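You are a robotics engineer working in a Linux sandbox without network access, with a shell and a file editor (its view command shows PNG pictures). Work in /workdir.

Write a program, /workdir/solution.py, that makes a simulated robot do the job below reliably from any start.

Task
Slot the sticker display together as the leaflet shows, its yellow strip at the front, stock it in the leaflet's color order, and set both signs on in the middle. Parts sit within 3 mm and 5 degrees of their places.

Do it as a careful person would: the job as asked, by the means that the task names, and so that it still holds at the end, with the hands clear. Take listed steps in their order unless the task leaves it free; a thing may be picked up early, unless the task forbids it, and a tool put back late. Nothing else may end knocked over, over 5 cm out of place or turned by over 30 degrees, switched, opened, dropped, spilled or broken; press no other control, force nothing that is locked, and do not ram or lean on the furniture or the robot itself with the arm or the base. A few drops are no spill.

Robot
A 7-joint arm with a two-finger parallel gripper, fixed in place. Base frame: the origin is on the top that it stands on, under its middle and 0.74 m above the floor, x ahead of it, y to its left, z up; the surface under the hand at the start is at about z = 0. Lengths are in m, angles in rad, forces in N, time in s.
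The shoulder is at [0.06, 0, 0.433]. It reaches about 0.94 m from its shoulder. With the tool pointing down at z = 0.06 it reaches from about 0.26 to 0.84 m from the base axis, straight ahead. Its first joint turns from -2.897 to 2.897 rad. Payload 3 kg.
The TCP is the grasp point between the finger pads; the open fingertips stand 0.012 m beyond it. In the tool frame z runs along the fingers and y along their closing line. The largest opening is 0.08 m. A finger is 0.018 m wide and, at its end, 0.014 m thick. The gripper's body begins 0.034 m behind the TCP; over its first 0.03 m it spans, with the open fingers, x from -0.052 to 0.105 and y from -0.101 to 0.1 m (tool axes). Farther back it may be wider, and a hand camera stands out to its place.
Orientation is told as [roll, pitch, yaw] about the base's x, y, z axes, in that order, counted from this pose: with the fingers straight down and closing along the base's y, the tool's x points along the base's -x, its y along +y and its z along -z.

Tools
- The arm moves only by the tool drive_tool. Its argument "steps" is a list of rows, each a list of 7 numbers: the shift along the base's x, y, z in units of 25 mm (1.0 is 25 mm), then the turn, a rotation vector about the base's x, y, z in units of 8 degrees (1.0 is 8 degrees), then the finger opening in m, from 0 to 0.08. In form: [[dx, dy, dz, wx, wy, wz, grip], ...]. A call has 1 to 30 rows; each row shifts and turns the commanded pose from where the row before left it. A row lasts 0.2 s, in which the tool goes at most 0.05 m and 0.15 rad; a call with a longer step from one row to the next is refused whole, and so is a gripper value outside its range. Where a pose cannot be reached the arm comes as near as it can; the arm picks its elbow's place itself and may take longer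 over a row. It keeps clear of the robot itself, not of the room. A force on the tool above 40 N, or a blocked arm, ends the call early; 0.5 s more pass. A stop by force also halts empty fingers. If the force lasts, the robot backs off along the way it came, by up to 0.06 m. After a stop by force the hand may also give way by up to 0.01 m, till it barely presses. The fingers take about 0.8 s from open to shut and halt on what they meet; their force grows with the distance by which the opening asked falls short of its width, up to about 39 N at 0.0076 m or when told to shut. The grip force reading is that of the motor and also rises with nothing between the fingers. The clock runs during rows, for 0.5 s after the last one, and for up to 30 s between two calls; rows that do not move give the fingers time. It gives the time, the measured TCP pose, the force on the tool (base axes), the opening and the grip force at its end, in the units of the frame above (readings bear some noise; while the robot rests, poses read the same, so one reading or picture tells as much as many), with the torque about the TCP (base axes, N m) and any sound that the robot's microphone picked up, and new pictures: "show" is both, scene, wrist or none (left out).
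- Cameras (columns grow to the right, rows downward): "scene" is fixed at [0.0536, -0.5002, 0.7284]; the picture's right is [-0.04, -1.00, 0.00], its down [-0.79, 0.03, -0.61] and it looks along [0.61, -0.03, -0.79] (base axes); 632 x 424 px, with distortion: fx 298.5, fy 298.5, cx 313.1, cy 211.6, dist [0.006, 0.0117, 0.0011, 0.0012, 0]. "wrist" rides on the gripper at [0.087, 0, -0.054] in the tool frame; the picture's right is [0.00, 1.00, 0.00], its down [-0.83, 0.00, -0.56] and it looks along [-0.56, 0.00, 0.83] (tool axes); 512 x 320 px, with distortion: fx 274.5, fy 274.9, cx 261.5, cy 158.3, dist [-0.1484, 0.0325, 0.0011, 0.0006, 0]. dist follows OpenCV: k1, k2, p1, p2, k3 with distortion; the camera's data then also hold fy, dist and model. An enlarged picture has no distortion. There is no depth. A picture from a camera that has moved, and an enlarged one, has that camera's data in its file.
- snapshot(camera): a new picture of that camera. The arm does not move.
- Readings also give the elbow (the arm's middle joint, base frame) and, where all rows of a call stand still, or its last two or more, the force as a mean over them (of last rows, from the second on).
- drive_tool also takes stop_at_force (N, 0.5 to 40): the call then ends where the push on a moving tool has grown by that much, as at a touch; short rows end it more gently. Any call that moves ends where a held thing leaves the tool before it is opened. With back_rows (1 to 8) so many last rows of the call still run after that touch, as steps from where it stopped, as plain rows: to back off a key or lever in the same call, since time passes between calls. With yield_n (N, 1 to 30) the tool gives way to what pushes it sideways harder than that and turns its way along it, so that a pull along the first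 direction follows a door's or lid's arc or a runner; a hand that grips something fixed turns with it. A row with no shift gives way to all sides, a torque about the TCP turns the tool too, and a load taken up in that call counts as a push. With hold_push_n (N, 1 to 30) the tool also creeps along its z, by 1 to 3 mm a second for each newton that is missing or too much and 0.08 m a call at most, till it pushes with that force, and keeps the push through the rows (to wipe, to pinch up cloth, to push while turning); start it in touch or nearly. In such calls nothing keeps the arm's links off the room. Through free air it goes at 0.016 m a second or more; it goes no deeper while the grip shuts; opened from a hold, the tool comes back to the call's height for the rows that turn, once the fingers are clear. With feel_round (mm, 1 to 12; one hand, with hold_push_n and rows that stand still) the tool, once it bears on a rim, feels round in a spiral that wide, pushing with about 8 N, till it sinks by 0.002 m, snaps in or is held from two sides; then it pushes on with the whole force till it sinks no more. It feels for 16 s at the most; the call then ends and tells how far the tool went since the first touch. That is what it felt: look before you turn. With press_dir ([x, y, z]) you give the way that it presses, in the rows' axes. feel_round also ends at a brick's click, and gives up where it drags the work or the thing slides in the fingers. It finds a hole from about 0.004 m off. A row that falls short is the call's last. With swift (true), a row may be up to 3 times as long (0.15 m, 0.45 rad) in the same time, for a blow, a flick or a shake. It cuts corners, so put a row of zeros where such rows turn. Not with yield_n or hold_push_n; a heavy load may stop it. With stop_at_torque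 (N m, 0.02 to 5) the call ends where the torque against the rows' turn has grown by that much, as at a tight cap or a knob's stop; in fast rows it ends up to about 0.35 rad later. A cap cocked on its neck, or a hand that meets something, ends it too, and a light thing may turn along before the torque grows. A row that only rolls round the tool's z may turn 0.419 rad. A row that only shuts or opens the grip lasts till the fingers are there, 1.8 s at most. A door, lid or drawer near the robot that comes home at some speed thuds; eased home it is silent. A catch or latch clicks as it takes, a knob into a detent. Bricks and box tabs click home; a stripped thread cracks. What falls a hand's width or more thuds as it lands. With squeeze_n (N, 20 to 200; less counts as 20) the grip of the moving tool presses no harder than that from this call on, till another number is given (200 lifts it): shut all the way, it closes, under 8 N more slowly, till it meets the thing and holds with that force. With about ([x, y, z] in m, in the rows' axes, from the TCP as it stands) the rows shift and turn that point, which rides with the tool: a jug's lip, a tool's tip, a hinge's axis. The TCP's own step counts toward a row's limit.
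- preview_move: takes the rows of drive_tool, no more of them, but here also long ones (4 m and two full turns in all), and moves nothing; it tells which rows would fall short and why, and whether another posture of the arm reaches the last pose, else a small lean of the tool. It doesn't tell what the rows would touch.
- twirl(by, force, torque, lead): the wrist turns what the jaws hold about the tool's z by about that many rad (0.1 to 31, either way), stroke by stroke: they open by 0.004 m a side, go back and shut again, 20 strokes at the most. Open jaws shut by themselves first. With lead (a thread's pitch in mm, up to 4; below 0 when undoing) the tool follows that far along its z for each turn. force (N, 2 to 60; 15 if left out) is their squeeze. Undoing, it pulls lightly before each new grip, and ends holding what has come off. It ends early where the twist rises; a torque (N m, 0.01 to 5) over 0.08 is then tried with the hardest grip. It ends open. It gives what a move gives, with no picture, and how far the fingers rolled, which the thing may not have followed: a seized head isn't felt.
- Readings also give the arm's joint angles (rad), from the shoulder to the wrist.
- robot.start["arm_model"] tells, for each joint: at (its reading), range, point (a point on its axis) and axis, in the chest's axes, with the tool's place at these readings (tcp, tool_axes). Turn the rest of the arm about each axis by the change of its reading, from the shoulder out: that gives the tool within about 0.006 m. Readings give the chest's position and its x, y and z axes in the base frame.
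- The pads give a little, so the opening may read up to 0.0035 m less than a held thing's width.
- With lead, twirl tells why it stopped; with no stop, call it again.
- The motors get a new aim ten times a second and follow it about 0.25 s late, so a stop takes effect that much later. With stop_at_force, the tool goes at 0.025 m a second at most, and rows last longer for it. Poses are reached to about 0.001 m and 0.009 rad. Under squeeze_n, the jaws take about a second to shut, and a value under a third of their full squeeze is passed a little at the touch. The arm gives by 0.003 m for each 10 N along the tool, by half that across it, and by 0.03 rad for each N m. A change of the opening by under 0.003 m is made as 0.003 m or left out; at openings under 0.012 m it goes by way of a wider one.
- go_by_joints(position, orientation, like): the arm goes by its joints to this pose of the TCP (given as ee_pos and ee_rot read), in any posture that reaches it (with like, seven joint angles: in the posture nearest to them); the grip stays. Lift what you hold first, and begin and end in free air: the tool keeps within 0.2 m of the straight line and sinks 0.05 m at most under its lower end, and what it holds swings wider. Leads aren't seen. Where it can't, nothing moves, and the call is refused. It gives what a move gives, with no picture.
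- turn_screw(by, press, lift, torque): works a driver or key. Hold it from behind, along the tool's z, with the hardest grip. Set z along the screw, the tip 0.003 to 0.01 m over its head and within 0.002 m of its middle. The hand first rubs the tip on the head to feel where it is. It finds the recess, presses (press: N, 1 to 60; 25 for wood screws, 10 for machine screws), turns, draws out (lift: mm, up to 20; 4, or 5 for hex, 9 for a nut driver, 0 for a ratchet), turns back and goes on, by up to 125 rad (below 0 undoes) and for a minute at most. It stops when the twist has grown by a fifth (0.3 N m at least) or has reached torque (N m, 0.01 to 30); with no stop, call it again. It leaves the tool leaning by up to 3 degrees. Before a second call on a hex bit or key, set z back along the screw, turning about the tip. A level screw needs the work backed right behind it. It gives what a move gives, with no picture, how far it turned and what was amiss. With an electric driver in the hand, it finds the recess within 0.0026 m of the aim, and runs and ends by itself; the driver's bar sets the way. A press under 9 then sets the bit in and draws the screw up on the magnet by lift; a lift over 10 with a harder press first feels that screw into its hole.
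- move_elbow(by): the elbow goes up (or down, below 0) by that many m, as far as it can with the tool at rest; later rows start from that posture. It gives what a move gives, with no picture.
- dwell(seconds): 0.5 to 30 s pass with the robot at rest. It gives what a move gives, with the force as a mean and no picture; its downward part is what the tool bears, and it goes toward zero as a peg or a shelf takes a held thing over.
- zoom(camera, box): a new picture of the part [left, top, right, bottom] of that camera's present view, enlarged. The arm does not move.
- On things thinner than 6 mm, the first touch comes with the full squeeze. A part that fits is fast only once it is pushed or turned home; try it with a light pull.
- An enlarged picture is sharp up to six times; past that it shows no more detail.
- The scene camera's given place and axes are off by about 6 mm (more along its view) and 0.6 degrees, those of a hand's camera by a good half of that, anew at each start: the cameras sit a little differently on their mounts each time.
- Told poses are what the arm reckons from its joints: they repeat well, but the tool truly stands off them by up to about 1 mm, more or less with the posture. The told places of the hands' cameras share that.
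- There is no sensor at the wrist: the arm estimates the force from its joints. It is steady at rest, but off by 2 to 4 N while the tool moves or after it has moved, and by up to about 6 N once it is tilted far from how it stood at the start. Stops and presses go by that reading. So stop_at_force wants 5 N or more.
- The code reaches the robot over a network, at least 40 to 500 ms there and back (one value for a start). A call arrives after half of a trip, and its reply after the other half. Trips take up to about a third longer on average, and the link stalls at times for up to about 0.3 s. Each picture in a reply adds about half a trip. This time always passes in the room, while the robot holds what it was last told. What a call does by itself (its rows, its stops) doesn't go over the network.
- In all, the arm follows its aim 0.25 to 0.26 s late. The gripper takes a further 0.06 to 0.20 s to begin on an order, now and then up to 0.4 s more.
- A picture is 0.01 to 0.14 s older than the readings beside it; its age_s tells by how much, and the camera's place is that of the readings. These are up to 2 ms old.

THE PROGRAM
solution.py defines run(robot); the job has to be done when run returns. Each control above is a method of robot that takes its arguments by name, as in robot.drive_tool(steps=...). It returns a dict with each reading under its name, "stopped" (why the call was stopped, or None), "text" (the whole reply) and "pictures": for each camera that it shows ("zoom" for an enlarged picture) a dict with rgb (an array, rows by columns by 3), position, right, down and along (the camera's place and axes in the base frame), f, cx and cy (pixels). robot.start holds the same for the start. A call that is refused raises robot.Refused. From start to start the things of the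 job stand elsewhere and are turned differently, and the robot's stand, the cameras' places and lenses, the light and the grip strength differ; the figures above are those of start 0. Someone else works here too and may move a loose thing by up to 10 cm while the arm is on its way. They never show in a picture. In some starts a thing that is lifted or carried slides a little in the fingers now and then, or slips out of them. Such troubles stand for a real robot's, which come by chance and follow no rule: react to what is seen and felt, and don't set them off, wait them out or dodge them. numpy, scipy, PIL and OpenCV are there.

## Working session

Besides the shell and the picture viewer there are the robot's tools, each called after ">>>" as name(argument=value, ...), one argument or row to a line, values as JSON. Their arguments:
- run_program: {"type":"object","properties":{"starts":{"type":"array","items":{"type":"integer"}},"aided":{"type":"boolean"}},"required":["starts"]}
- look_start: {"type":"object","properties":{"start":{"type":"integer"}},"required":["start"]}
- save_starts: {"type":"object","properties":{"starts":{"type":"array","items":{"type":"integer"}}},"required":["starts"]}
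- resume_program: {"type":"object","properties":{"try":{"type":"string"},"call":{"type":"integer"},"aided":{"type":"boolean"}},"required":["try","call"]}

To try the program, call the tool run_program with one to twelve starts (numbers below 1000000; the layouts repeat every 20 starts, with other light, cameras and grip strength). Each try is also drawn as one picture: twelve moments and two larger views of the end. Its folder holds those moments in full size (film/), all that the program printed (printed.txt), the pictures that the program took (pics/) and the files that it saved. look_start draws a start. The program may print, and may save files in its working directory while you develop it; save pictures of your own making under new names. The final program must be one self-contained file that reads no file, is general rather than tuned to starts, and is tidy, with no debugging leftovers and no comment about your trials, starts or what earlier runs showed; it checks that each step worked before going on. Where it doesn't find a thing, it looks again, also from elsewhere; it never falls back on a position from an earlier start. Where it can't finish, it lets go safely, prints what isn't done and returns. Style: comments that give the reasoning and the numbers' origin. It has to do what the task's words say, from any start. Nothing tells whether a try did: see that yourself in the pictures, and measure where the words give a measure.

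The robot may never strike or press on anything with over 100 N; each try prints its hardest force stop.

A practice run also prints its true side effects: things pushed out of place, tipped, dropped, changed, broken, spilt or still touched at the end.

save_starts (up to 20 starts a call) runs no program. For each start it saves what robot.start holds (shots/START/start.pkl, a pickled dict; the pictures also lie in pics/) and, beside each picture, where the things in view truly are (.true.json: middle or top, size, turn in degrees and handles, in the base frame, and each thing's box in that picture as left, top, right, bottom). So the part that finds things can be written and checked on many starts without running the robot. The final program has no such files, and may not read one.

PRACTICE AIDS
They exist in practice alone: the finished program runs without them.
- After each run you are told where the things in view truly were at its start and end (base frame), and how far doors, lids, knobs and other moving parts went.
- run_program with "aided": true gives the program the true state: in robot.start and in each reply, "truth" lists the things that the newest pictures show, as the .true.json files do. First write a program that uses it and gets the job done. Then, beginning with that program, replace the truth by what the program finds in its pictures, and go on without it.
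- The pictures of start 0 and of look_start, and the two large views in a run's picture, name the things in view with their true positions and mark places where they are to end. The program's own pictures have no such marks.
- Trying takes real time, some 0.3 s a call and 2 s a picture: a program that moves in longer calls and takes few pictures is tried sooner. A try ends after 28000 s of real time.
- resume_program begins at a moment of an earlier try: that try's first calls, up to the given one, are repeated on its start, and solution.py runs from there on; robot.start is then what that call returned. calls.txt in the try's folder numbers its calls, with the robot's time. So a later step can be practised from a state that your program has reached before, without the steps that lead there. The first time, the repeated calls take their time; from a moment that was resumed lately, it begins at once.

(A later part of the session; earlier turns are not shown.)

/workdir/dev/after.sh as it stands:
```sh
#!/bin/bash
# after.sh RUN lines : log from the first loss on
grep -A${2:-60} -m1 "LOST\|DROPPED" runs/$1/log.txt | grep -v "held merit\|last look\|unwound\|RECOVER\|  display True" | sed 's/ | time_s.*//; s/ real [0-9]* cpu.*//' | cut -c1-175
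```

>>> run_program(
  starts=[83,87,88,90,91,92,93,94,95,96,97,98],
  aided=true,
)

```text
start 83: the program ran to its end; ended at 331 s after 144 calls; force stops 0; side effects: none; picture: runs/025_start83/film.png
truly, at the start (base frame, m): low step middle [0.293, -0.274, 0.021], turned 45.0 degrees; high step middle [0.303, -0.163, 0.033], turned 42.0 degrees; stepped side middle [0.38, -0.112, 0.06], turned 45.0 degrees; stepped side middle [0.426, -0.066, 0.06], turned 45.0 degrees; slotted rail middle [0.463, -0.393, 0.02], turned 45.0 degrees; slotted rail middle [0.424, -0.354, 0.02], turned 45.0 degrees; slotted rail middle [0.385, -0.315, 0.02], turned 45.0 degrees; back panel middle [0.346, -0.276, 0.032], turned 45.0 degrees; red sticker box middle [0.694, 0.064, 0.041], turned -32.0 degrees; orange sticker box middle [0.709, -0.136, 0.041], turned 142.0 degrees; yellow sticker box middle [0.702, -0.189, 0.041], turned 137.0 degrees; green sticker box middle [0.666, -0.222, 0.041], turned -14.0 degrees; teal sticker box middle [0.853, 0.076, 0.041], turned -142.0 degrees; blue sticker box middle [0.826, 0.129, 0.041], turned -34.0 degrees; purple sticker box middle [0.686, 0.238, 0.041], turned -97.0 degrees; pink sticker box middle [0.909, 0.038, 0.041], turned -151.0 degrees
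truly, at the end (base frame, m): low step middle [0.557, -0.133, 0.039], turned 45.0 degrees; high step middle [0.54, -0.115, 0.051], turned 45.0 degrees; stepped side middle [0.38, -0.112, 0.06], turned 45.0 degrees; stepped side middle [0.503, -0.184, 0.07], turned 45.0 degrees; slotted rail middle [0.463, -0.393, 0.02], turned 45.0 degrees; slotted rail middle [0.424, -0.354, 0.02], turned 45.0 degrees; slotted rail middle [0.385, -0.315, 0.02], turned 45.0 degrees; back panel middle [0.663, 0.001, 0.032], turned 120.0 degrees; red sticker box middle [0.694, 0.064, 0.041], turned -32.0 degrees; orange sticker box middle [0.709, -0.136, 0.041], turned 142.0 degrees; yellow sticker box middle [0.702, -0.189, 0.041], turned 137.0 degrees; green sticker box middle [0.666, -0.222, 0.041], turned -14.0 degrees; teal sticker box middle [0.853, 0.076, 0.041], turned -142.0 degrees; blue sticker box middle [0.826, 0.129, 0.041], turned -34.0 degrees; purple sticker box middle [0.686, 0.238, 0.041], turned -97.0 degrees; pink sticker box middle [0.909, 0.038, 0.041], turned -151.0 degrees

start 87: the program ran to its end; ended at 283 s after 131 calls; force stops 0; side effects: none; picture: runs/025_start87/film.png
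truly, at the start (base frame, m): low step middle [0.259, -0.146, 0.021], turned 40.0 degrees; high step middle [0.262, -0.049, 0.033], turned 45.0 degrees; stepped side middle [0.38, 0.03, 0.06], turned 45.0 degrees; stepped side middle [0.426, 0.076, 0.06], turned 45.0 degrees; slotted rail middle [0.463, -0.251, 0.02], turned 45.0 degrees; slotted rail middle [0.424, -0.212, 0.02], turned 45.0 degrees; slotted rail middle [0.385, -0.173, 0.02], turned 45.0 degrees; back panel middle [0.346, -0.134, 0.032], turned 45.0 degrees; red sticker box middle [0.802, 0.076, 0.041], turned -59.0 degrees; orange sticker box middle [0.845, 0.336, 0.023], turned 51.0 degrees; yellow sticker box middle [0.75, 0.143, 0.041], turned -163.0 degrees; green sticker box middle [0.719, 0.221, 0.041], turned 133.0 degrees; teal sticker box middle [0.907, 0.179, 0.041], turned 163.0 degrees; blue sticker box middle [0.49, 0.185, 0.041], turned 41.0 degrees; purple sticker box middle [0.624, 0.223, 0.041], turned 18.0 degrees; pink sticker box middle [0.764, 0.023, 0.041], turned -68.0 degrees
truly, at the end (base frame, m): low step middle [0.557, 0.008, 0.039], turned 45.0 degrees; high step middle [0.539, 0.026, 0.051], turned 45.0 degrees; stepped side middle [0.608, 0.063, 0.07], turned 45.0 degrees; stepped side middle [0.502, -0.042, 0.07], turned 45.0 degrees; slotted rail middle [0.563, 0.002, 0.062], turned 45.0 degrees; slotted rail middle [0.581, -0.015, 0.038], turned 45.0 degrees; slotted rail middle [0.385, -0.173, 0.02], turned 45.0 degrees; back panel middle [0.346, -0.134, 0.032], turned 45.0 degrees; red sticker box middle [0.802, 0.076, 0.041], turned -59.0 degrees; orange sticker box middle [0.845, 0.336, 0.023], turned 51.0 degrees; yellow sticker box middle [0.75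, 0.143, 0.041], turned -163.0 degrees; green sticker box middle [0.719, 0.221, 0.041], turned 133.0 degrees; teal sticker box middle [0.907, 0.179, 0.041], turned 163.0 degrees; blue sticker box middle [0.49, 0.185, 0.041], turned 41.0 degrees; purple sticker box middle [0.624, 0.223, 0.041], turned 18.0 degrees; pink sticker box middle [0.764, 0.023, 0.041], turned -68.0 degrees

start 88: the program ran to its end; ended at 844 s after 329 calls; force stops 0; side effects: none; picture: runs/025_start88/film.png
truly, at the start (base frame, m): low step middle [0.304, -0.233, 0.021], turned 45.0 degrees; high step middle [0.262, -0.191, 0.033], turned 45.0 degrees; stepped side middle [0.38, -0.112, 0.06], turned 45.0 degrees; stepped side middle [0.426, -0.066, 0.06], turned 45.0 degrees; slotted rail middle [0.463, -0.393, 0.02], turned 45.0 degrees; slotted rail middle [0.424, -0.354, 0.02], turned 45.0 degrees; slotted rail middle [0.385, -0.315, 0.02], turned 45.0 degrees; back panel middle [0.346, -0.276, 0.032], turned 45.0 degrees; red sticker box middle [0.674, -0.166, 0.041], turned -105.0 degrees; orange sticker box middle [0.536, 0.01, 0.041], turned 137.0 degrees; yellow sticker box middle [0.611, 0.065, 0.041], turned -78.0 degrees; green sticker box middle [0.539, 0.065, 0.041], turned -45.0 degrees; teal sticker box middle [0.887, -0.013, 0.041], turned -34.0 degrees; blue sticker box middle [0.716, -0.189, 0.041], turned 46.0 degrees; purple sticker box middle [0.757, 0.136, 0.041], turned -137.0 degrees; pink sticker box middle [0.791, -0.045, 0.041], turned -170.0 degrees
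truly, at the end (base frame, m): low step middle [0.557, -0.133, 0.039], turned 45.0 degrees; high step middle [0.54, -0.116, 0.051], turned 45.0 degrees; stepped side middle [0.608, -0.079, 0.07], turned 45.0 degrees; stepped side middle [0.503, -0.184, 0.07], turned 45.0 degrees; slotted rail middle [0.564, -0.141, 0.062], turned 45.0 degrees; slotted rail middle [0.582, -0.158, 0.038], turned 45.0 degrees; slotted rail middle [0.547, -0.123, 0.086], turned 45.0 degrees; back panel middle [0.53, -0.105, 0.098], turned 45.0 degrees; red sticker box middle [0.674, -0.166, 0.041], turned -105.0 degrees; orange sticker box middle [0.536, 0.01, 0.041], turned 137.0 degrees; yellow sticker box middle [0.611, 0.065, 0.041], turned -78.0 degrees; green sticker box middle [0.539, 0.065, 0.041], turned -45.0 degrees; teal sticker box middle [0.887, -0.013, 0.041], turned -34.0 degrees; blue sticker box middle [0.716, -0.189, 0.041], turned 46.0 degrees; purple sticker box middle [0.757, 0.136, 0.041], turned -137.0 degrees; pink sticker box middle [0.791, -0.045, 0.041], turned -170.0 degrees
The small sign is given up for now: there is no way to grip the small sign.
The small sign is given up for now: there is no way to grip the small sign.
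Not in place: small sign, yellow box, orange box, red box, blue box, teal box, green box, brown box, pink box, purple box.

start 90: the program ran to its end; ended at 525 s after 217 calls; force stops 0; side effects: none; picture: runs/025_start90/film.png
truly, at the start (base frame, m): low step middle [0.304, -0.233, 0.021], turned 45.0 degrees; high step middle [0.262, -0.191, 0.033], turned 45.0 degrees; stepped side middle [0.38, -0.112, 0.06], turned 45.0 degrees; stepped side middle [0.426, -0.066, 0.06], turned 45.0 degrees; slotted rail middle [0.463, -0.393, 0.02], turned 45.0 degrees; slotted rail middle [0.424, -0.354, 0.02], turned 45.0 degrees; slotted rail middle [0.385, -0.315, 0.02], turned 45.0 degrees; back panel middle [0.346, -0.276, 0.032], turned 45.0 degrees; red sticker box middle [0.704, -0.142, 0.041], turned 20.0 degrees; orange sticker box middle [0.725, 0.035, 0.041], turned 118.0 degrees; yellow sticker box middle [0.46, -0.053, 0.041], turned -27.0 degrees; green sticker box middle [0.465, 0.025, 0.041], turned 51.0 degrees; teal sticker box middle [0.843, 0.192, 0.009], turned 143.0 degrees; blue sticker box middle [0.813, -0.04, 0.041], turned -52.0 degrees; purple sticker box middle [0.75, -0.118, 0.041], turned -53.0 degrees; pink sticker box middle [0.863, 0.061, 0.041], turned 106.0 degrees
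truly, at the end (base frame, m): low step middle [0.557, -0.133, 0.039], turned 45.0 degrees; high step middle [0.539, -0.115, 0.051], turned -135.0 degrees; stepped side middle [0.294, -0.198, 0.012], turned -39.0 degrees; stepped side middle [0.426, -0.066, 0.06], turned 45.0 degrees; slotted rail middle [0.463, -0.393, 0.02], turned 45.0 degrees; slotted rail middle [0.424, -0.354, 0.02], turned 45.0 degrees; slotted rail middle [0.385, -0.315, 0.02], turned 45.0 degrees; back panel middle [0.346, -0.276, 0.032], turned 45.0 degrees; red sticker box middle [0.704, -0.142, 0.041], turned 20.0 degrees; orange sticker box middle [0.726, 0.035, 0.041], turned 118.0 degrees; yellow sticker box middle [0.46, -0.053, 0.041], turned -27.0 degrees; green sticker box middle [0.465, 0.025, 0.041], turned 51.0 degrees; teal sticker box middle [0.843, 0.192, 0.009], turned 143.0 degrees; blue sticker box middle [0.813, -0.04, 0.041], turned -52.0 degrees; purple sticker box middle [0.75, -0.118, 0.041], turned -53.0 degrees; pink sticker box middle [0.863, 0.061, 0.041], turned 106.0 degrees
The left side is given up for now: the fingers closed to 0 mm.
Not in place: left side, right side, front rail, middle rail, rear rail, back panel, small sign, yellow box, orange box, red box, blue box, teal box, green box, brown box, pink box, purple box, header sign.

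start 91: the program ran to its end; ended at 566 s after 187 calls; force stops 0; side effects: none; picture: runs/025_start91/film.png
truly, at the start (base frame, m): low step middle [0.375, -0.233, 0.021], turned 45.0 degrees; high step middle [0.332, -0.191, 0.033], turned 45.0 degrees; stepped side middle [0.451, -0.112, 0.06], turned 45.0 degrees; stepped side middle [0.497, -0.066, 0.06], turned 45.0 degrees; slotted rail middle [0.534, -0.393, 0.02], turned 45.0 degrees; slotted rail middle [0.495, -0.354, 0.02], turned 45.0 degrees; slotted rail middle [0.456, -0.315, 0.02], turned 45.0 degrees; back panel middle [0.417, -0.276, 0.032], turned 45.0 degrees; red sticker box middle [0.838, 0.256, 0.009], turned -56.0 degrees; orange sticker box middle [0.787, -0.081, 0.041], turned 7.0 degrees; yellow sticker box middle [0.718, -0.211, 0.041], turned 28.0 degrees; green sticker box middle [0.867, -0.058, 0.041], turned 61.0 degrees; teal sticker box middle [0.755, -0.154, 0.041], turned -84.0 degrees; blue sticker box middle [0.706, -0.006, 0.041], turned -178.0 degrees; purple sticker box middle [0.763, 0.21, 0.041], turned 143.0 degrees; pink sticker box middle [0.682, 0.182, 0.041], turned 113.0 degrees
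truly, at the end (base frame, m): low step middle [0.594, -0.116, 0.039], turned 54.0 degrees; high step middle [0.573, -0.101, 0.051], turned 54.0 degrees; stepped side middle [0.674, -0.047, 0.066], turned 137.0 degrees; stepped side middle [0.544, -0.179, 0.07], turned 54.0 degrees; slotted rail middle [0.534, -0.392, 0.02], turned 45.0 degrees; slotted rail middle [0.495, -0.354, 0.02], turned 45.0 degrees; slotted rail middle [0.456, -0.315, 0.02], turned 45.0 degrees; back panel middle [0.417, -0.276, 0.032], turned 45.0 degrees; red sticker box middle [0.838, 0.256, 0.009], turned -56.0 degrees; orange sticker box middle [0.787, -0.081, 0.041], turned 7.0 degrees; yellow sticker box middle [0.718, -0.211, 0.041], turned 28.0 degrees; green sticker box middle [0.867, -0.058, 0.041], turned 61.0 degrees; teal sticker box middle [0.755, -0.154, 0.041], turned -84.0 degrees; blue sticker box middle [0.706, -0.006, 0.041], turned -179.0 degrees; purple sticker box middle [0.763, 0.21, 0.041], turned 143.0 degrees; pink sticker box middle [0.682, 0.182, 0.041], turned 113.0 degrees
The right side is given up for now: there is no way to grip the right side.
Not in place: right side, front rail, middle rail, rear rail, back panel, small sign, yellow box, orange box, red box, blue box, teal box, green box, brown box, pink box, purple box, header sign.

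start 92: the program ran to its end; ended at 1046 s after 422 calls; force stops 0; side effects: none; picture: runs/025_start92/film.png
truly, at the start (base frame, m): low step middle [0.298, -0.264, 0.021], turned 57.0 degrees; high step middle [0.262, -0.191, 0.033], turned 45.0 degrees; stepped side middle [0.38, -0.112, 0.06], turned 45.0 degrees; stepped side middle [0.426, -0.066, 0.06], turned 45.0 degrees; slotted rail middle [0.463, -0.393, 0.02], turned 45.0 degrees; slotted rail middle [0.424, -0.354, 0.02], turned 45.0 degrees; slotted rail middle [0.385, -0.315, 0.02], turned 45.0 degrees; back panel middle [0.346, -0.276, 0.032], turned 45.0 degrees; red sticker box middle [0.913, 0.005, 0.041], turned -140.0 degrees; orange sticker box middle [0.736, 0.192, 0.041], turned 176.0 degrees; yellow sticker box middle [0.783, -0.093, 0.041], turned -48.0 degrees; green sticker box middle [0.678, 0.001, 0.041], turned -136.0 degrees; teal sticker box middle [0.85, 0.061, 0.041], turned 19.0 degrees; blue sticker box middle [0.687, 0.141, 0.041], turned -115.0 degrees; purple sticker box middle [0.762, 0.006, 0.041], turned -77.0 degrees; pink sticker box middle [0.781, 0.125, 0.041], turned 19.0 degrees
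truly, at the end (base frame, m): low step middle [0.557, -0.133, 0.039], turned 45.0 degrees; high step middle [0.54, -0.116, 0.051], turned 45.0 degrees; stepped side middle [0.608, -0.078, 0.07], turned 45.0 degrees; stepped side middle [0.503, -0.184, 0.07], turned 45.0 degrees; slotted rail middle [0.581, -0.157, 0.038], turned 45.0 degrees; slotted rail middle [0.564, -0.139, 0.062], turned 45.0 degrees; slotted rail middle [0.547, -0.123, 0.086], turned 45.0 degrees; back panel middle [0.529, -0.105, 0.098], turned 45.0 degrees; red sticker box middle [0.913, 0.005, 0.041], turned -140.0 degrees; orange sticker box middle [0.736, 0.192, 0.041], turned 176.0 degrees; yellow sticker box middle [0.783, -0.093, 0.041], turned -48.0 degrees; green sticker box middle [0.678, 0.001, 0.041], turned -136.0 degrees; teal sticker box middle [0.85, 0.061, 0.041], turned 19.0 degrees; blue sticker box middle [0.687, 0.141, 0.041], turned -115.0 degrees; purple sticker box middle [0.815, 0.013, 0.018], turned -81.0 degrees; pink sticker box middle [0.781, 0.125, 0.041], turned 19.0 degrees
Not in place: yellow box, orange box, red box, blue box, teal box, green box, brown box, pink box, purple box.

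start 93: the program ran to its end; ended at 986 s after 410 calls; force stops 3, the hardest at 40 N; side effects: none; picture: runs/025_start93/film.png
truly, at the start (base frame, m): low step middle [0.304, -0.233, 0.021], turned 45.0 degrees; high step middle [0.262, -0.191, 0.033], turned 45.0 degrees; stepped side middle [0.38, -0.112, 0.06], turned 45.0 degrees; stepped side middle [0.426, -0.066, 0.06], turned 45.0 degrees; slotted rail middle [0.463, -0.393, 0.02], turned 45.0 degrees; slotted rail middle [0.424, -0.354, 0.02], turned 45.0 degrees; slotted rail middle [0.385, -0.315, 0.02], turned 45.0 degrees; back panel middle [0.346, -0.276, 0.032], turned 45.0 degrees; red sticker box middle [0.606, -0.265, 0.041], turned 131.0 degrees; orange sticker box middle [0.813, 0.001, 0.041], turned 82.0 degrees; yellow sticker box middle [0.667, -0.046, 0.041], turned 61.0 degrees; green sticker box middle [0.708, 0.158, 0.041], turned 23.0 degrees; teal sticker box middle [0.612, 0.18, 0.041], turned -48.0 degrees; blue sticker box middle [0.627, 0.052, 0.041], turned -145.0 degrees; purple sticker box middle [0.819, 0.202, 0.009], turned -51.0 degrees; pink sticker box middle [0.728, -0.165, 0.041], turned 107.0 degrees
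truly, at the end (base frame, m): low step middle [0.558, -0.133, 0.039], turned 45.0 degrees; high step middle [0.54, -0.115, 0.051], turned 45.0 degrees; stepped side middle [0.608, -0.078, 0.07], turned 45.0 degrees; stepped side middle [0.502, -0.183, 0.07], turned 45.0 degrees; slotted rail middle [0.546, -0.122, 0.086], turned 45.0 degrees; slotted rail middle [0.563, -0.139, 0.062], turned 45.0 degrees; slotted rail middle [0.581, -0.156, 0.038], turned 45.0 degrees; back panel middle [0.529, -0.105, 0.098], turned 45.0 degrees; red sticker box middle [0.606, -0.265, 0.041], turned 131.0 degrees; orange sticker box middle [0.813, 0.001, 0.041], turned 82.0 degrees; yellow sticker box middle [0.667, -0.046, 0.041], turned 61.0 degrees; green sticker box middle [0.708, 0.158, 0.041], turned 23.0 degrees; teal sticker box middle [0.612, 0.18, 0.041], turned -48.0 degrees; blue sticker box middle [0.627, 0.052, 0.041], turned -145.0 degrees; purple sticker box middle [0.819, 0.202, 0.009], turned -51.0 degrees; pink sticker box middle [0.728, -0.165, 0.041], turned 107.0 degrees
The small sign is given up for now: there is no way to grip the small sign.
The small sign is given up for now: there is no way to grip the small sign.
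Not in place: small sign, yellow box, orange box, red box, blue box, teal box, green box, brown box, pink box, purple box.

start 94: the program ran to its end; ended at 1725 s after 754 calls; force stops 1, the hardest at 40 N; side effects: none; picture: runs/025_start94/film.png
truly, at the start (base frame, m): low step middle [0.25, -0.13, 0.021], turned 0.0 degrees; high step middle [0.25, -0.07, 0.033], turned 0.0 degrees; stepped side middle [0.39, -0.098, 0.06], turned 0.0 degrees; stepped side middle [0.455, -0.098, 0.06], turned 0.0 degrees; slotted rail middle [0.25, -0.355, 0.02], turned 0.0 degrees; slotted rail middle [0.25, -0.3, 0.02], turned 0.0 degrees; slotted rail middle [0.25, -0.245, 0.02], turned 0.0 degrees; back panel middle [0.25, -0.19, 0.032], turned 0.0 degrees; red sticker box middle [0.87, -0.315, 0.041], turned -10.0 degrees; orange sticker box middle [0.735, -0.278, 0.041], turned 153.0 degrees; yellow sticker box middle [0.637, -0.107, 0.041], turned 153.0 degrees; green sticker box middle [0.749, -0.151, 0.041], turned -60.0 degrees; teal sticker box middle [0.837, -0.361, 0.041], turned -38.0 degrees; blue sticker box middle [0.627, -0.263, 0.041], turned 89.0 degrees; purple sticker box middle [0.746, -0.219, 0.041], turned -104.0 degrees; pink sticker box middle [0.682, -0.347, 0.041], turned -58.0 degrees
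truly, at the end (base frame, m): low step middle [0.5, -0.238, 0.039], turned 0.0 degrees; high step middle [0.5, -0.214, 0.051], turned 0.0 degrees; stepped side middle [0.575, -0.235, 0.07], turned 0.0 degrees; stepped side middle [0.426, -0.235, 0.07], turned 0.0 degrees; slotted rail middle [0.501, -0.223, 0.086], turned 0.0 degrees; slotted rail middle [0.501, -0.247, 0.062], turned 0.0 degrees; slotted rail middle [0.501, -0.272, 0.038], turned 0.0 degrees; back panel middle [0.5, -0.198, 0.098], turned 0.0 degrees; red sticker box middle [0.87, -0.315, 0.041], turned -10.0 degrees; orange sticker box middle [0.735, -0.278, 0.041], turned 153.0 degrees; yellow sticker box middle [0.637, -0.107, 0.041], turned 153.0 degrees; green sticker box middle [0.749, -0.151, 0.041], turned -60.0 degrees; teal sticker box middle [0.837, -0.361, 0.041], turned -38.0 degrees; blue sticker box middle [0.627, -0.263, 0.041], turned 89.0 degrees; purple sticker box middle [0.746, -0.219, 0.041], turned -104.0 degrees; pink sticker box middle [0.682, -0.347, 0.041], turned -58.0 degrees
The small sign is given up for now: it slipped out of the fingers.

start 95: the program ran to its end; ended at 1708 s after 707 calls; force stops 0; side effects: none; picture: runs/025_start95/film.png
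truly, at the start (base frame, m): low step middle [0.269, 0.085, 0.021], turned 45.0 degrees; high step middle [0.226, 0.127, 0.033], turned 45.0 degrees; stepped side middle [0.345, 0.206, 0.06], turned 45.0 degrees; stepped side middle [0.391, 0.252, 0.06], turned 45.0 degrees; slotted rail middle [0.428, -0.074, 0.02], turned 45.0 degrees; slotted rail middle [0.389, -0.035, 0.02], turned 45.0 degrees; slotted rail middle [0.35, 0.003, 0.02], turned 45.0 degrees; back panel middle [0.311, 0.042, 0.032], turned 45.0 degrees; red sticker box middle [0.585, 0.355, 0.041], turned -14.0 degrees; orange sticker box middle [0.677, 0.148, 0.041], turned 97.0 degrees; yellow sticker box middle [0.675, 0.537, 0.041], turned -43.0 degrees; green sticker box middle [0.82, 0.281, 0.041], turned 57.0 degrees; teal sticker box middle [0.512, 0.42, 0.041], turned 32.0 degrees; blue sticker box middle [0.682, 0.247, 0.041], turned 155.0 degrees; purple sticker box middle [0.62, 0.121, 0.041], turned -40.0 degrees; pink sticker box middle [0.743, 0.416, 0.041], turned 148.0 degrees
truly, at the end (base frame, m): low step middle [0.522, 0.186, 0.039], turned 45.0 degrees; high step middle [0.504, 0.203, 0.051], turned 45.0 degrees; stepped side middle [0.572, 0.24, 0.07], turned 45.0 degrees; stepped side middle [0.467, 0.135, 0.07], turned 45.0 degrees; slotted rail middle [0.528, 0.179, 0.062], turned 45.0 degrees; slotted rail middle [0.546, 0.162, 0.038], turned 45.0 degrees; slotted rail middle [0.51, 0.196, 0.086], turned 45.0 degrees; back panel middle [0.494, 0.214, 0.098], turned 45.0 degrees; red sticker box middle [0.586, 0.355, 0.041], turned -14.0 degrees; orange sticker box middle [0.677, 0.149, 0.041], turned 97.0 degrees; yellow sticker box middle [0.675, 0.537, 0.041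], turned -43.0 degrees; green sticker box middle [0.82, 0.281, 0.041], turned 57.0 degrees; teal sticker box middle [0.512, 0.42, 0.041], turned 32.0 degrees; blue sticker box middle [0.463, 0.034, 0.041], turned 120.0 degrees; purple sticker box middle [0.622, 0.12, 0.041], turned -41.0 degrees; pink sticker box middle [0.743, 0.417, 0.041], turned 148.0 degrees
The header sign is given up for now: the arm fell 5 mm and 1 degrees short (None).

start 96: the program ran to its end; ended at 529 s after 217 calls; force stops 0; side effects: none; picture: runs/025_start96/film.png
truly, at the start (base frame, m): low step middle [0.289, -0.233, 0.021], turned -143.0 degrees; high step middle [0.262, -0.191, 0.033], turned 45.0 degrees; stepped side middle [0.38, -0.112, 0.06], turned 45.0 degrees; stepped side middle [0.426, -0.066, 0.06], turned 45.0 degrees; slotted rail middle [0.463, -0.393, 0.02], turned 45.0 degrees; slotted rail middle [0.424, -0.354, 0.02], turned 45.0 degrees; slotted rail middle [0.385, -0.315, 0.02], turned 45.0 degrees; back panel middle [0.346, -0.276, 0.032], turned 45.0 degrees; red sticker box middle [0.737, 0.189, 0.041], turned 61.0 degrees; orange sticker box middle [0.762, 0.009, 0.041], turned -74.0 degrees; yellow sticker box middle [0.863, 0.052, 0.041], turned -65.0 degrees; green sticker box middle [0.537, -0.001, 0.041], turned -137.0 degrees; teal sticker box middle [0.598, 0.17, 0.041], turned -19.0 degrees; blue sticker box middle [0.67, -0.176, 0.041], turned 100.0 degrees; purple sticker box middle [0.716, -0.139, 0.041], turned 67.0 degrees; pink sticker box middle [0.799, -0.04, 0.041], turned 75.0 degrees
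truly, at the end (base frame, m): low step middle [0.558, -0.133, 0.039], turned -135.0 degrees; high step middle [0.54, -0.115, 0.051], turned 45.0 degrees; stepped side middle [0.503, -0.183, 0.07], turned 45.0 degrees; stepped side middle [0.642, -0.037, 0.023], turned -135.0 degrees; slotted rail middle [0.463, -0.393, 0.02], turned 45.0 degrees; slotted rail middle [0.424, -0.354, 0.02], turned 45.0 degrees; slotted rail middle [0.385, -0.315, 0.02], turned 45.0 degrees; back panel middle [0.347, -0.276, 0.032], turned 45.0 degrees; red sticker box middle [0.737, 0.189, 0.041], turned 61.0 degrees; orange sticker box middle [0.762, 0.009, 0.041], turned -74.0 degrees; yellow sticker box middle [0.863, 0.052, 0.041], turned -65.0 degrees; green sticker box middle [0.537, -0.001, 0.041], turned -137.0 degrees; teal sticker box middle [0.598, 0.17, 0.041], turned -19.0 degrees; blue sticker box middle [0.67, -0.176, 0.041], turned 100.0 degrees; purple sticker box middle [0.716, -0.139, 0.041], turned 67.0 degrees; pink sticker box middle [0.799, -0.04, 0.041], turned 75.0 degrees
The right side is given up for now: the fingers closed to 0 mm.
Not in place: right side, front rail, middle rail, rear rail, back panel, small sign, yellow box, orange box, red box, blue box, teal box, green box, brown box, pink box, purple box, header sign.

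start 97: the program ran to its end; ended at 1731 s after 674 calls; force stops 0; side effects: sd topper is still touched; picture: runs/025_start97/film.png
truly, at the start (base frame, m): low step middle [0.15, -0.28, 0.021], turned 0.0 degrees; high step middle [0.15, -0.22, 0.033], turned 0.0 degrees; stepped side middle [0.29, -0.248, 0.06], turned 0.0 degrees; stepped side middle [0.355, -0.248, 0.06], turned 0.0 degrees; slotted rail middle [0.15, -0.505, 0.02], turned 0.0 degrees; slotted rail middle [0.15, -0.45, 0.02], turned 0.0 degrees; slotted rail middle [0.15, -0.395, 0.02], turned 0.0 degrees; back panel middle [0.15, -0.34, 0.032], turned 0.0 degrees; red sticker box middle [0.621, -0.503, 0.041], turned 101.0 degrees; orange sticker box middle [0.723, -0.199, 0.041], turned 57.0 degrees; yellow sticker box middle [0.75, -0.28, 0.041], turned -96.0 degrees; green sticker box middle [0.635, -0.398, 0.041], turned 139.0 degrees; teal sticker box middle [0.719, -0.452, 0.041], turned 11.0 degrees; blue sticker box middle [0.54, -0.308, 0.041], turned -105.0 degrees; purple sticker box middle [0.554, -0.368, 0.041], turned 42.0 degrees; pink sticker box middle [0.591, -0.28, 0.041], turned 163.0 degrees
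truly, at the end (base frame, m): low step middle [0.4, -0.388, 0.039], turned 0.0 degrees; high step middle [0.4, -0.363, 0.051], turned 180.0 degrees; stepped side middle [0.474, -0.385, 0.07], turned 0.0 degrees; stepped side middle [0.325, -0.385, 0.07], turned 0.0 degrees; slotted rail middle [0.4, -0.398, 0.062], turned 0.0 degrees; slotted rail middle [0.4, -0.423, 0.038], turned 0.0 degrees; slotted rail middle [0.4, -0.373, 0.086], turned 0.0 degrees; back panel middle [0.4, -0.349, 0.098], turned 0.0 degrees; red sticker box middle [0.621, -0.503, 0.041], turned 101.0 degrees; orange sticker box middle [0.723, -0.199, 0.041], turned 57.0 degrees; yellow sticker box middle [0.75, -0.28, 0.041], turned -96.0 degrees; green sticker box middle [0.635, -0.398, 0.041], turned 139.0 degrees; teal sticker box middle [0.719, -0.452, 0.041], turned 11.0 degrees; blue sticker box middle [0.57, -0.442, 0.041], turned -120.0 degrees; purple sticker box middle [0.554, -0.368, 0.041], turned 42.0 degrees; pink sticker box middle [0.591, -0.28, 0.041], turned 163.0 degrees
The header sign is given up for now: the arm fell 6 mm and 1 degrees short (stopped in row 6: the force on the tool changed by as much as was asked; the commanded pose now lies on the row's line, as far along as the tool got).

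start 98: the program ran to its end; ended at 773 s after 351 calls; force stops 0; side effects: none; picture: runs/025_start98/film.png
truly, at the start (base frame, m): low step middle [0.304, -0.233, 0.021], turned 45.0 degrees; high step middle [0.262, -0.191, 0.033], turned 45.0 degrees; stepped side middle [0.38, -0.112, 0.06], turned 45.0 degrees; stepped side middle [0.426, -0.066, 0.06], turned 45.0 degrees; slotted rail middle [0.463, -0.393, 0.02], turned 45.0 degrees; slotted rail middle [0.424, -0.354, 0.02], turned 45.0 degrees; slotted rail middle [0.385, -0.315, 0.02], turned 45.0 degrees; back panel middle [0.346, -0.276, 0.032], turned 45.0 degrees; red sticker box middle [0.818, 0.059, 0.041], turned -23.0 degrees; orange sticker box middle [0.614, 0.208, 0.041], turned 116.0 degrees; yellow sticker box middle [0.625, -0.216, 0.041], turned 65.0 degrees; green sticker box middle [0.682, 0.113, 0.041], turned -72.0 degrees; teal sticker box middle [0.923, 0.018, 0.041], turned -24.0 degrees; blue sticker box middle [0.864, -0.045, 0.041], turned -123.0 degrees; purple sticker box middle [0.665, -0.163, 0.041], turned 65.0 degrees; pink sticker box middle [0.869, 0.088, 0.041], turned -134.0 degrees
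truly, at the end (base frame, m): low step middle [0.557, -0.133, 0.039], turned 45.0 degrees; high step middle [0.54, -0.116, 0.051], turned 45.0 degrees; stepped side middle [0.608, -0.078, 0.07], turned 45.0 degrees; stepped side middle [0.503, -0.184, 0.07], turned 45.0 degrees; slotted rail middle [0.564, -0.14, 0.062], turned 45.0 degrees; slotted rail middle [0.582, -0.157, 0.038], turned 45.0 degrees; slotted rail middle [0.547, -0.123, 0.086], turned 45.0 degrees; back panel middle [0.53, -0.105, 0.098], turned 45.0 degrees; red sticker box middle [0.818, 0.059, 0.041], turned -23.0 degrees; orange sticker box middle [0.614, 0.208, 0.041], turned 116.0 degrees; yellow sticker box middle [0.627, -0.217, 0.041], turned 61.0 degrees; green sticker box middle [0.682, 0.113, 0.041], turned -72.0 degrees; teal sticker box middle [0.923, 0.018, 0.041], turned -24.0 degrees; blue sticker box middle [0.864, -0.045, 0.041], turned -123.0 degrees; purple sticker box middle [0.665, -0.163, 0.041], turned 65.0 degrees; pink sticker box middle [0.869, 0.088, 0.041], turned -134.0 degrees
Not in place: yellow box, orange box, red box, blue box, teal box, green box, brown box, pink box, purple box.
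```

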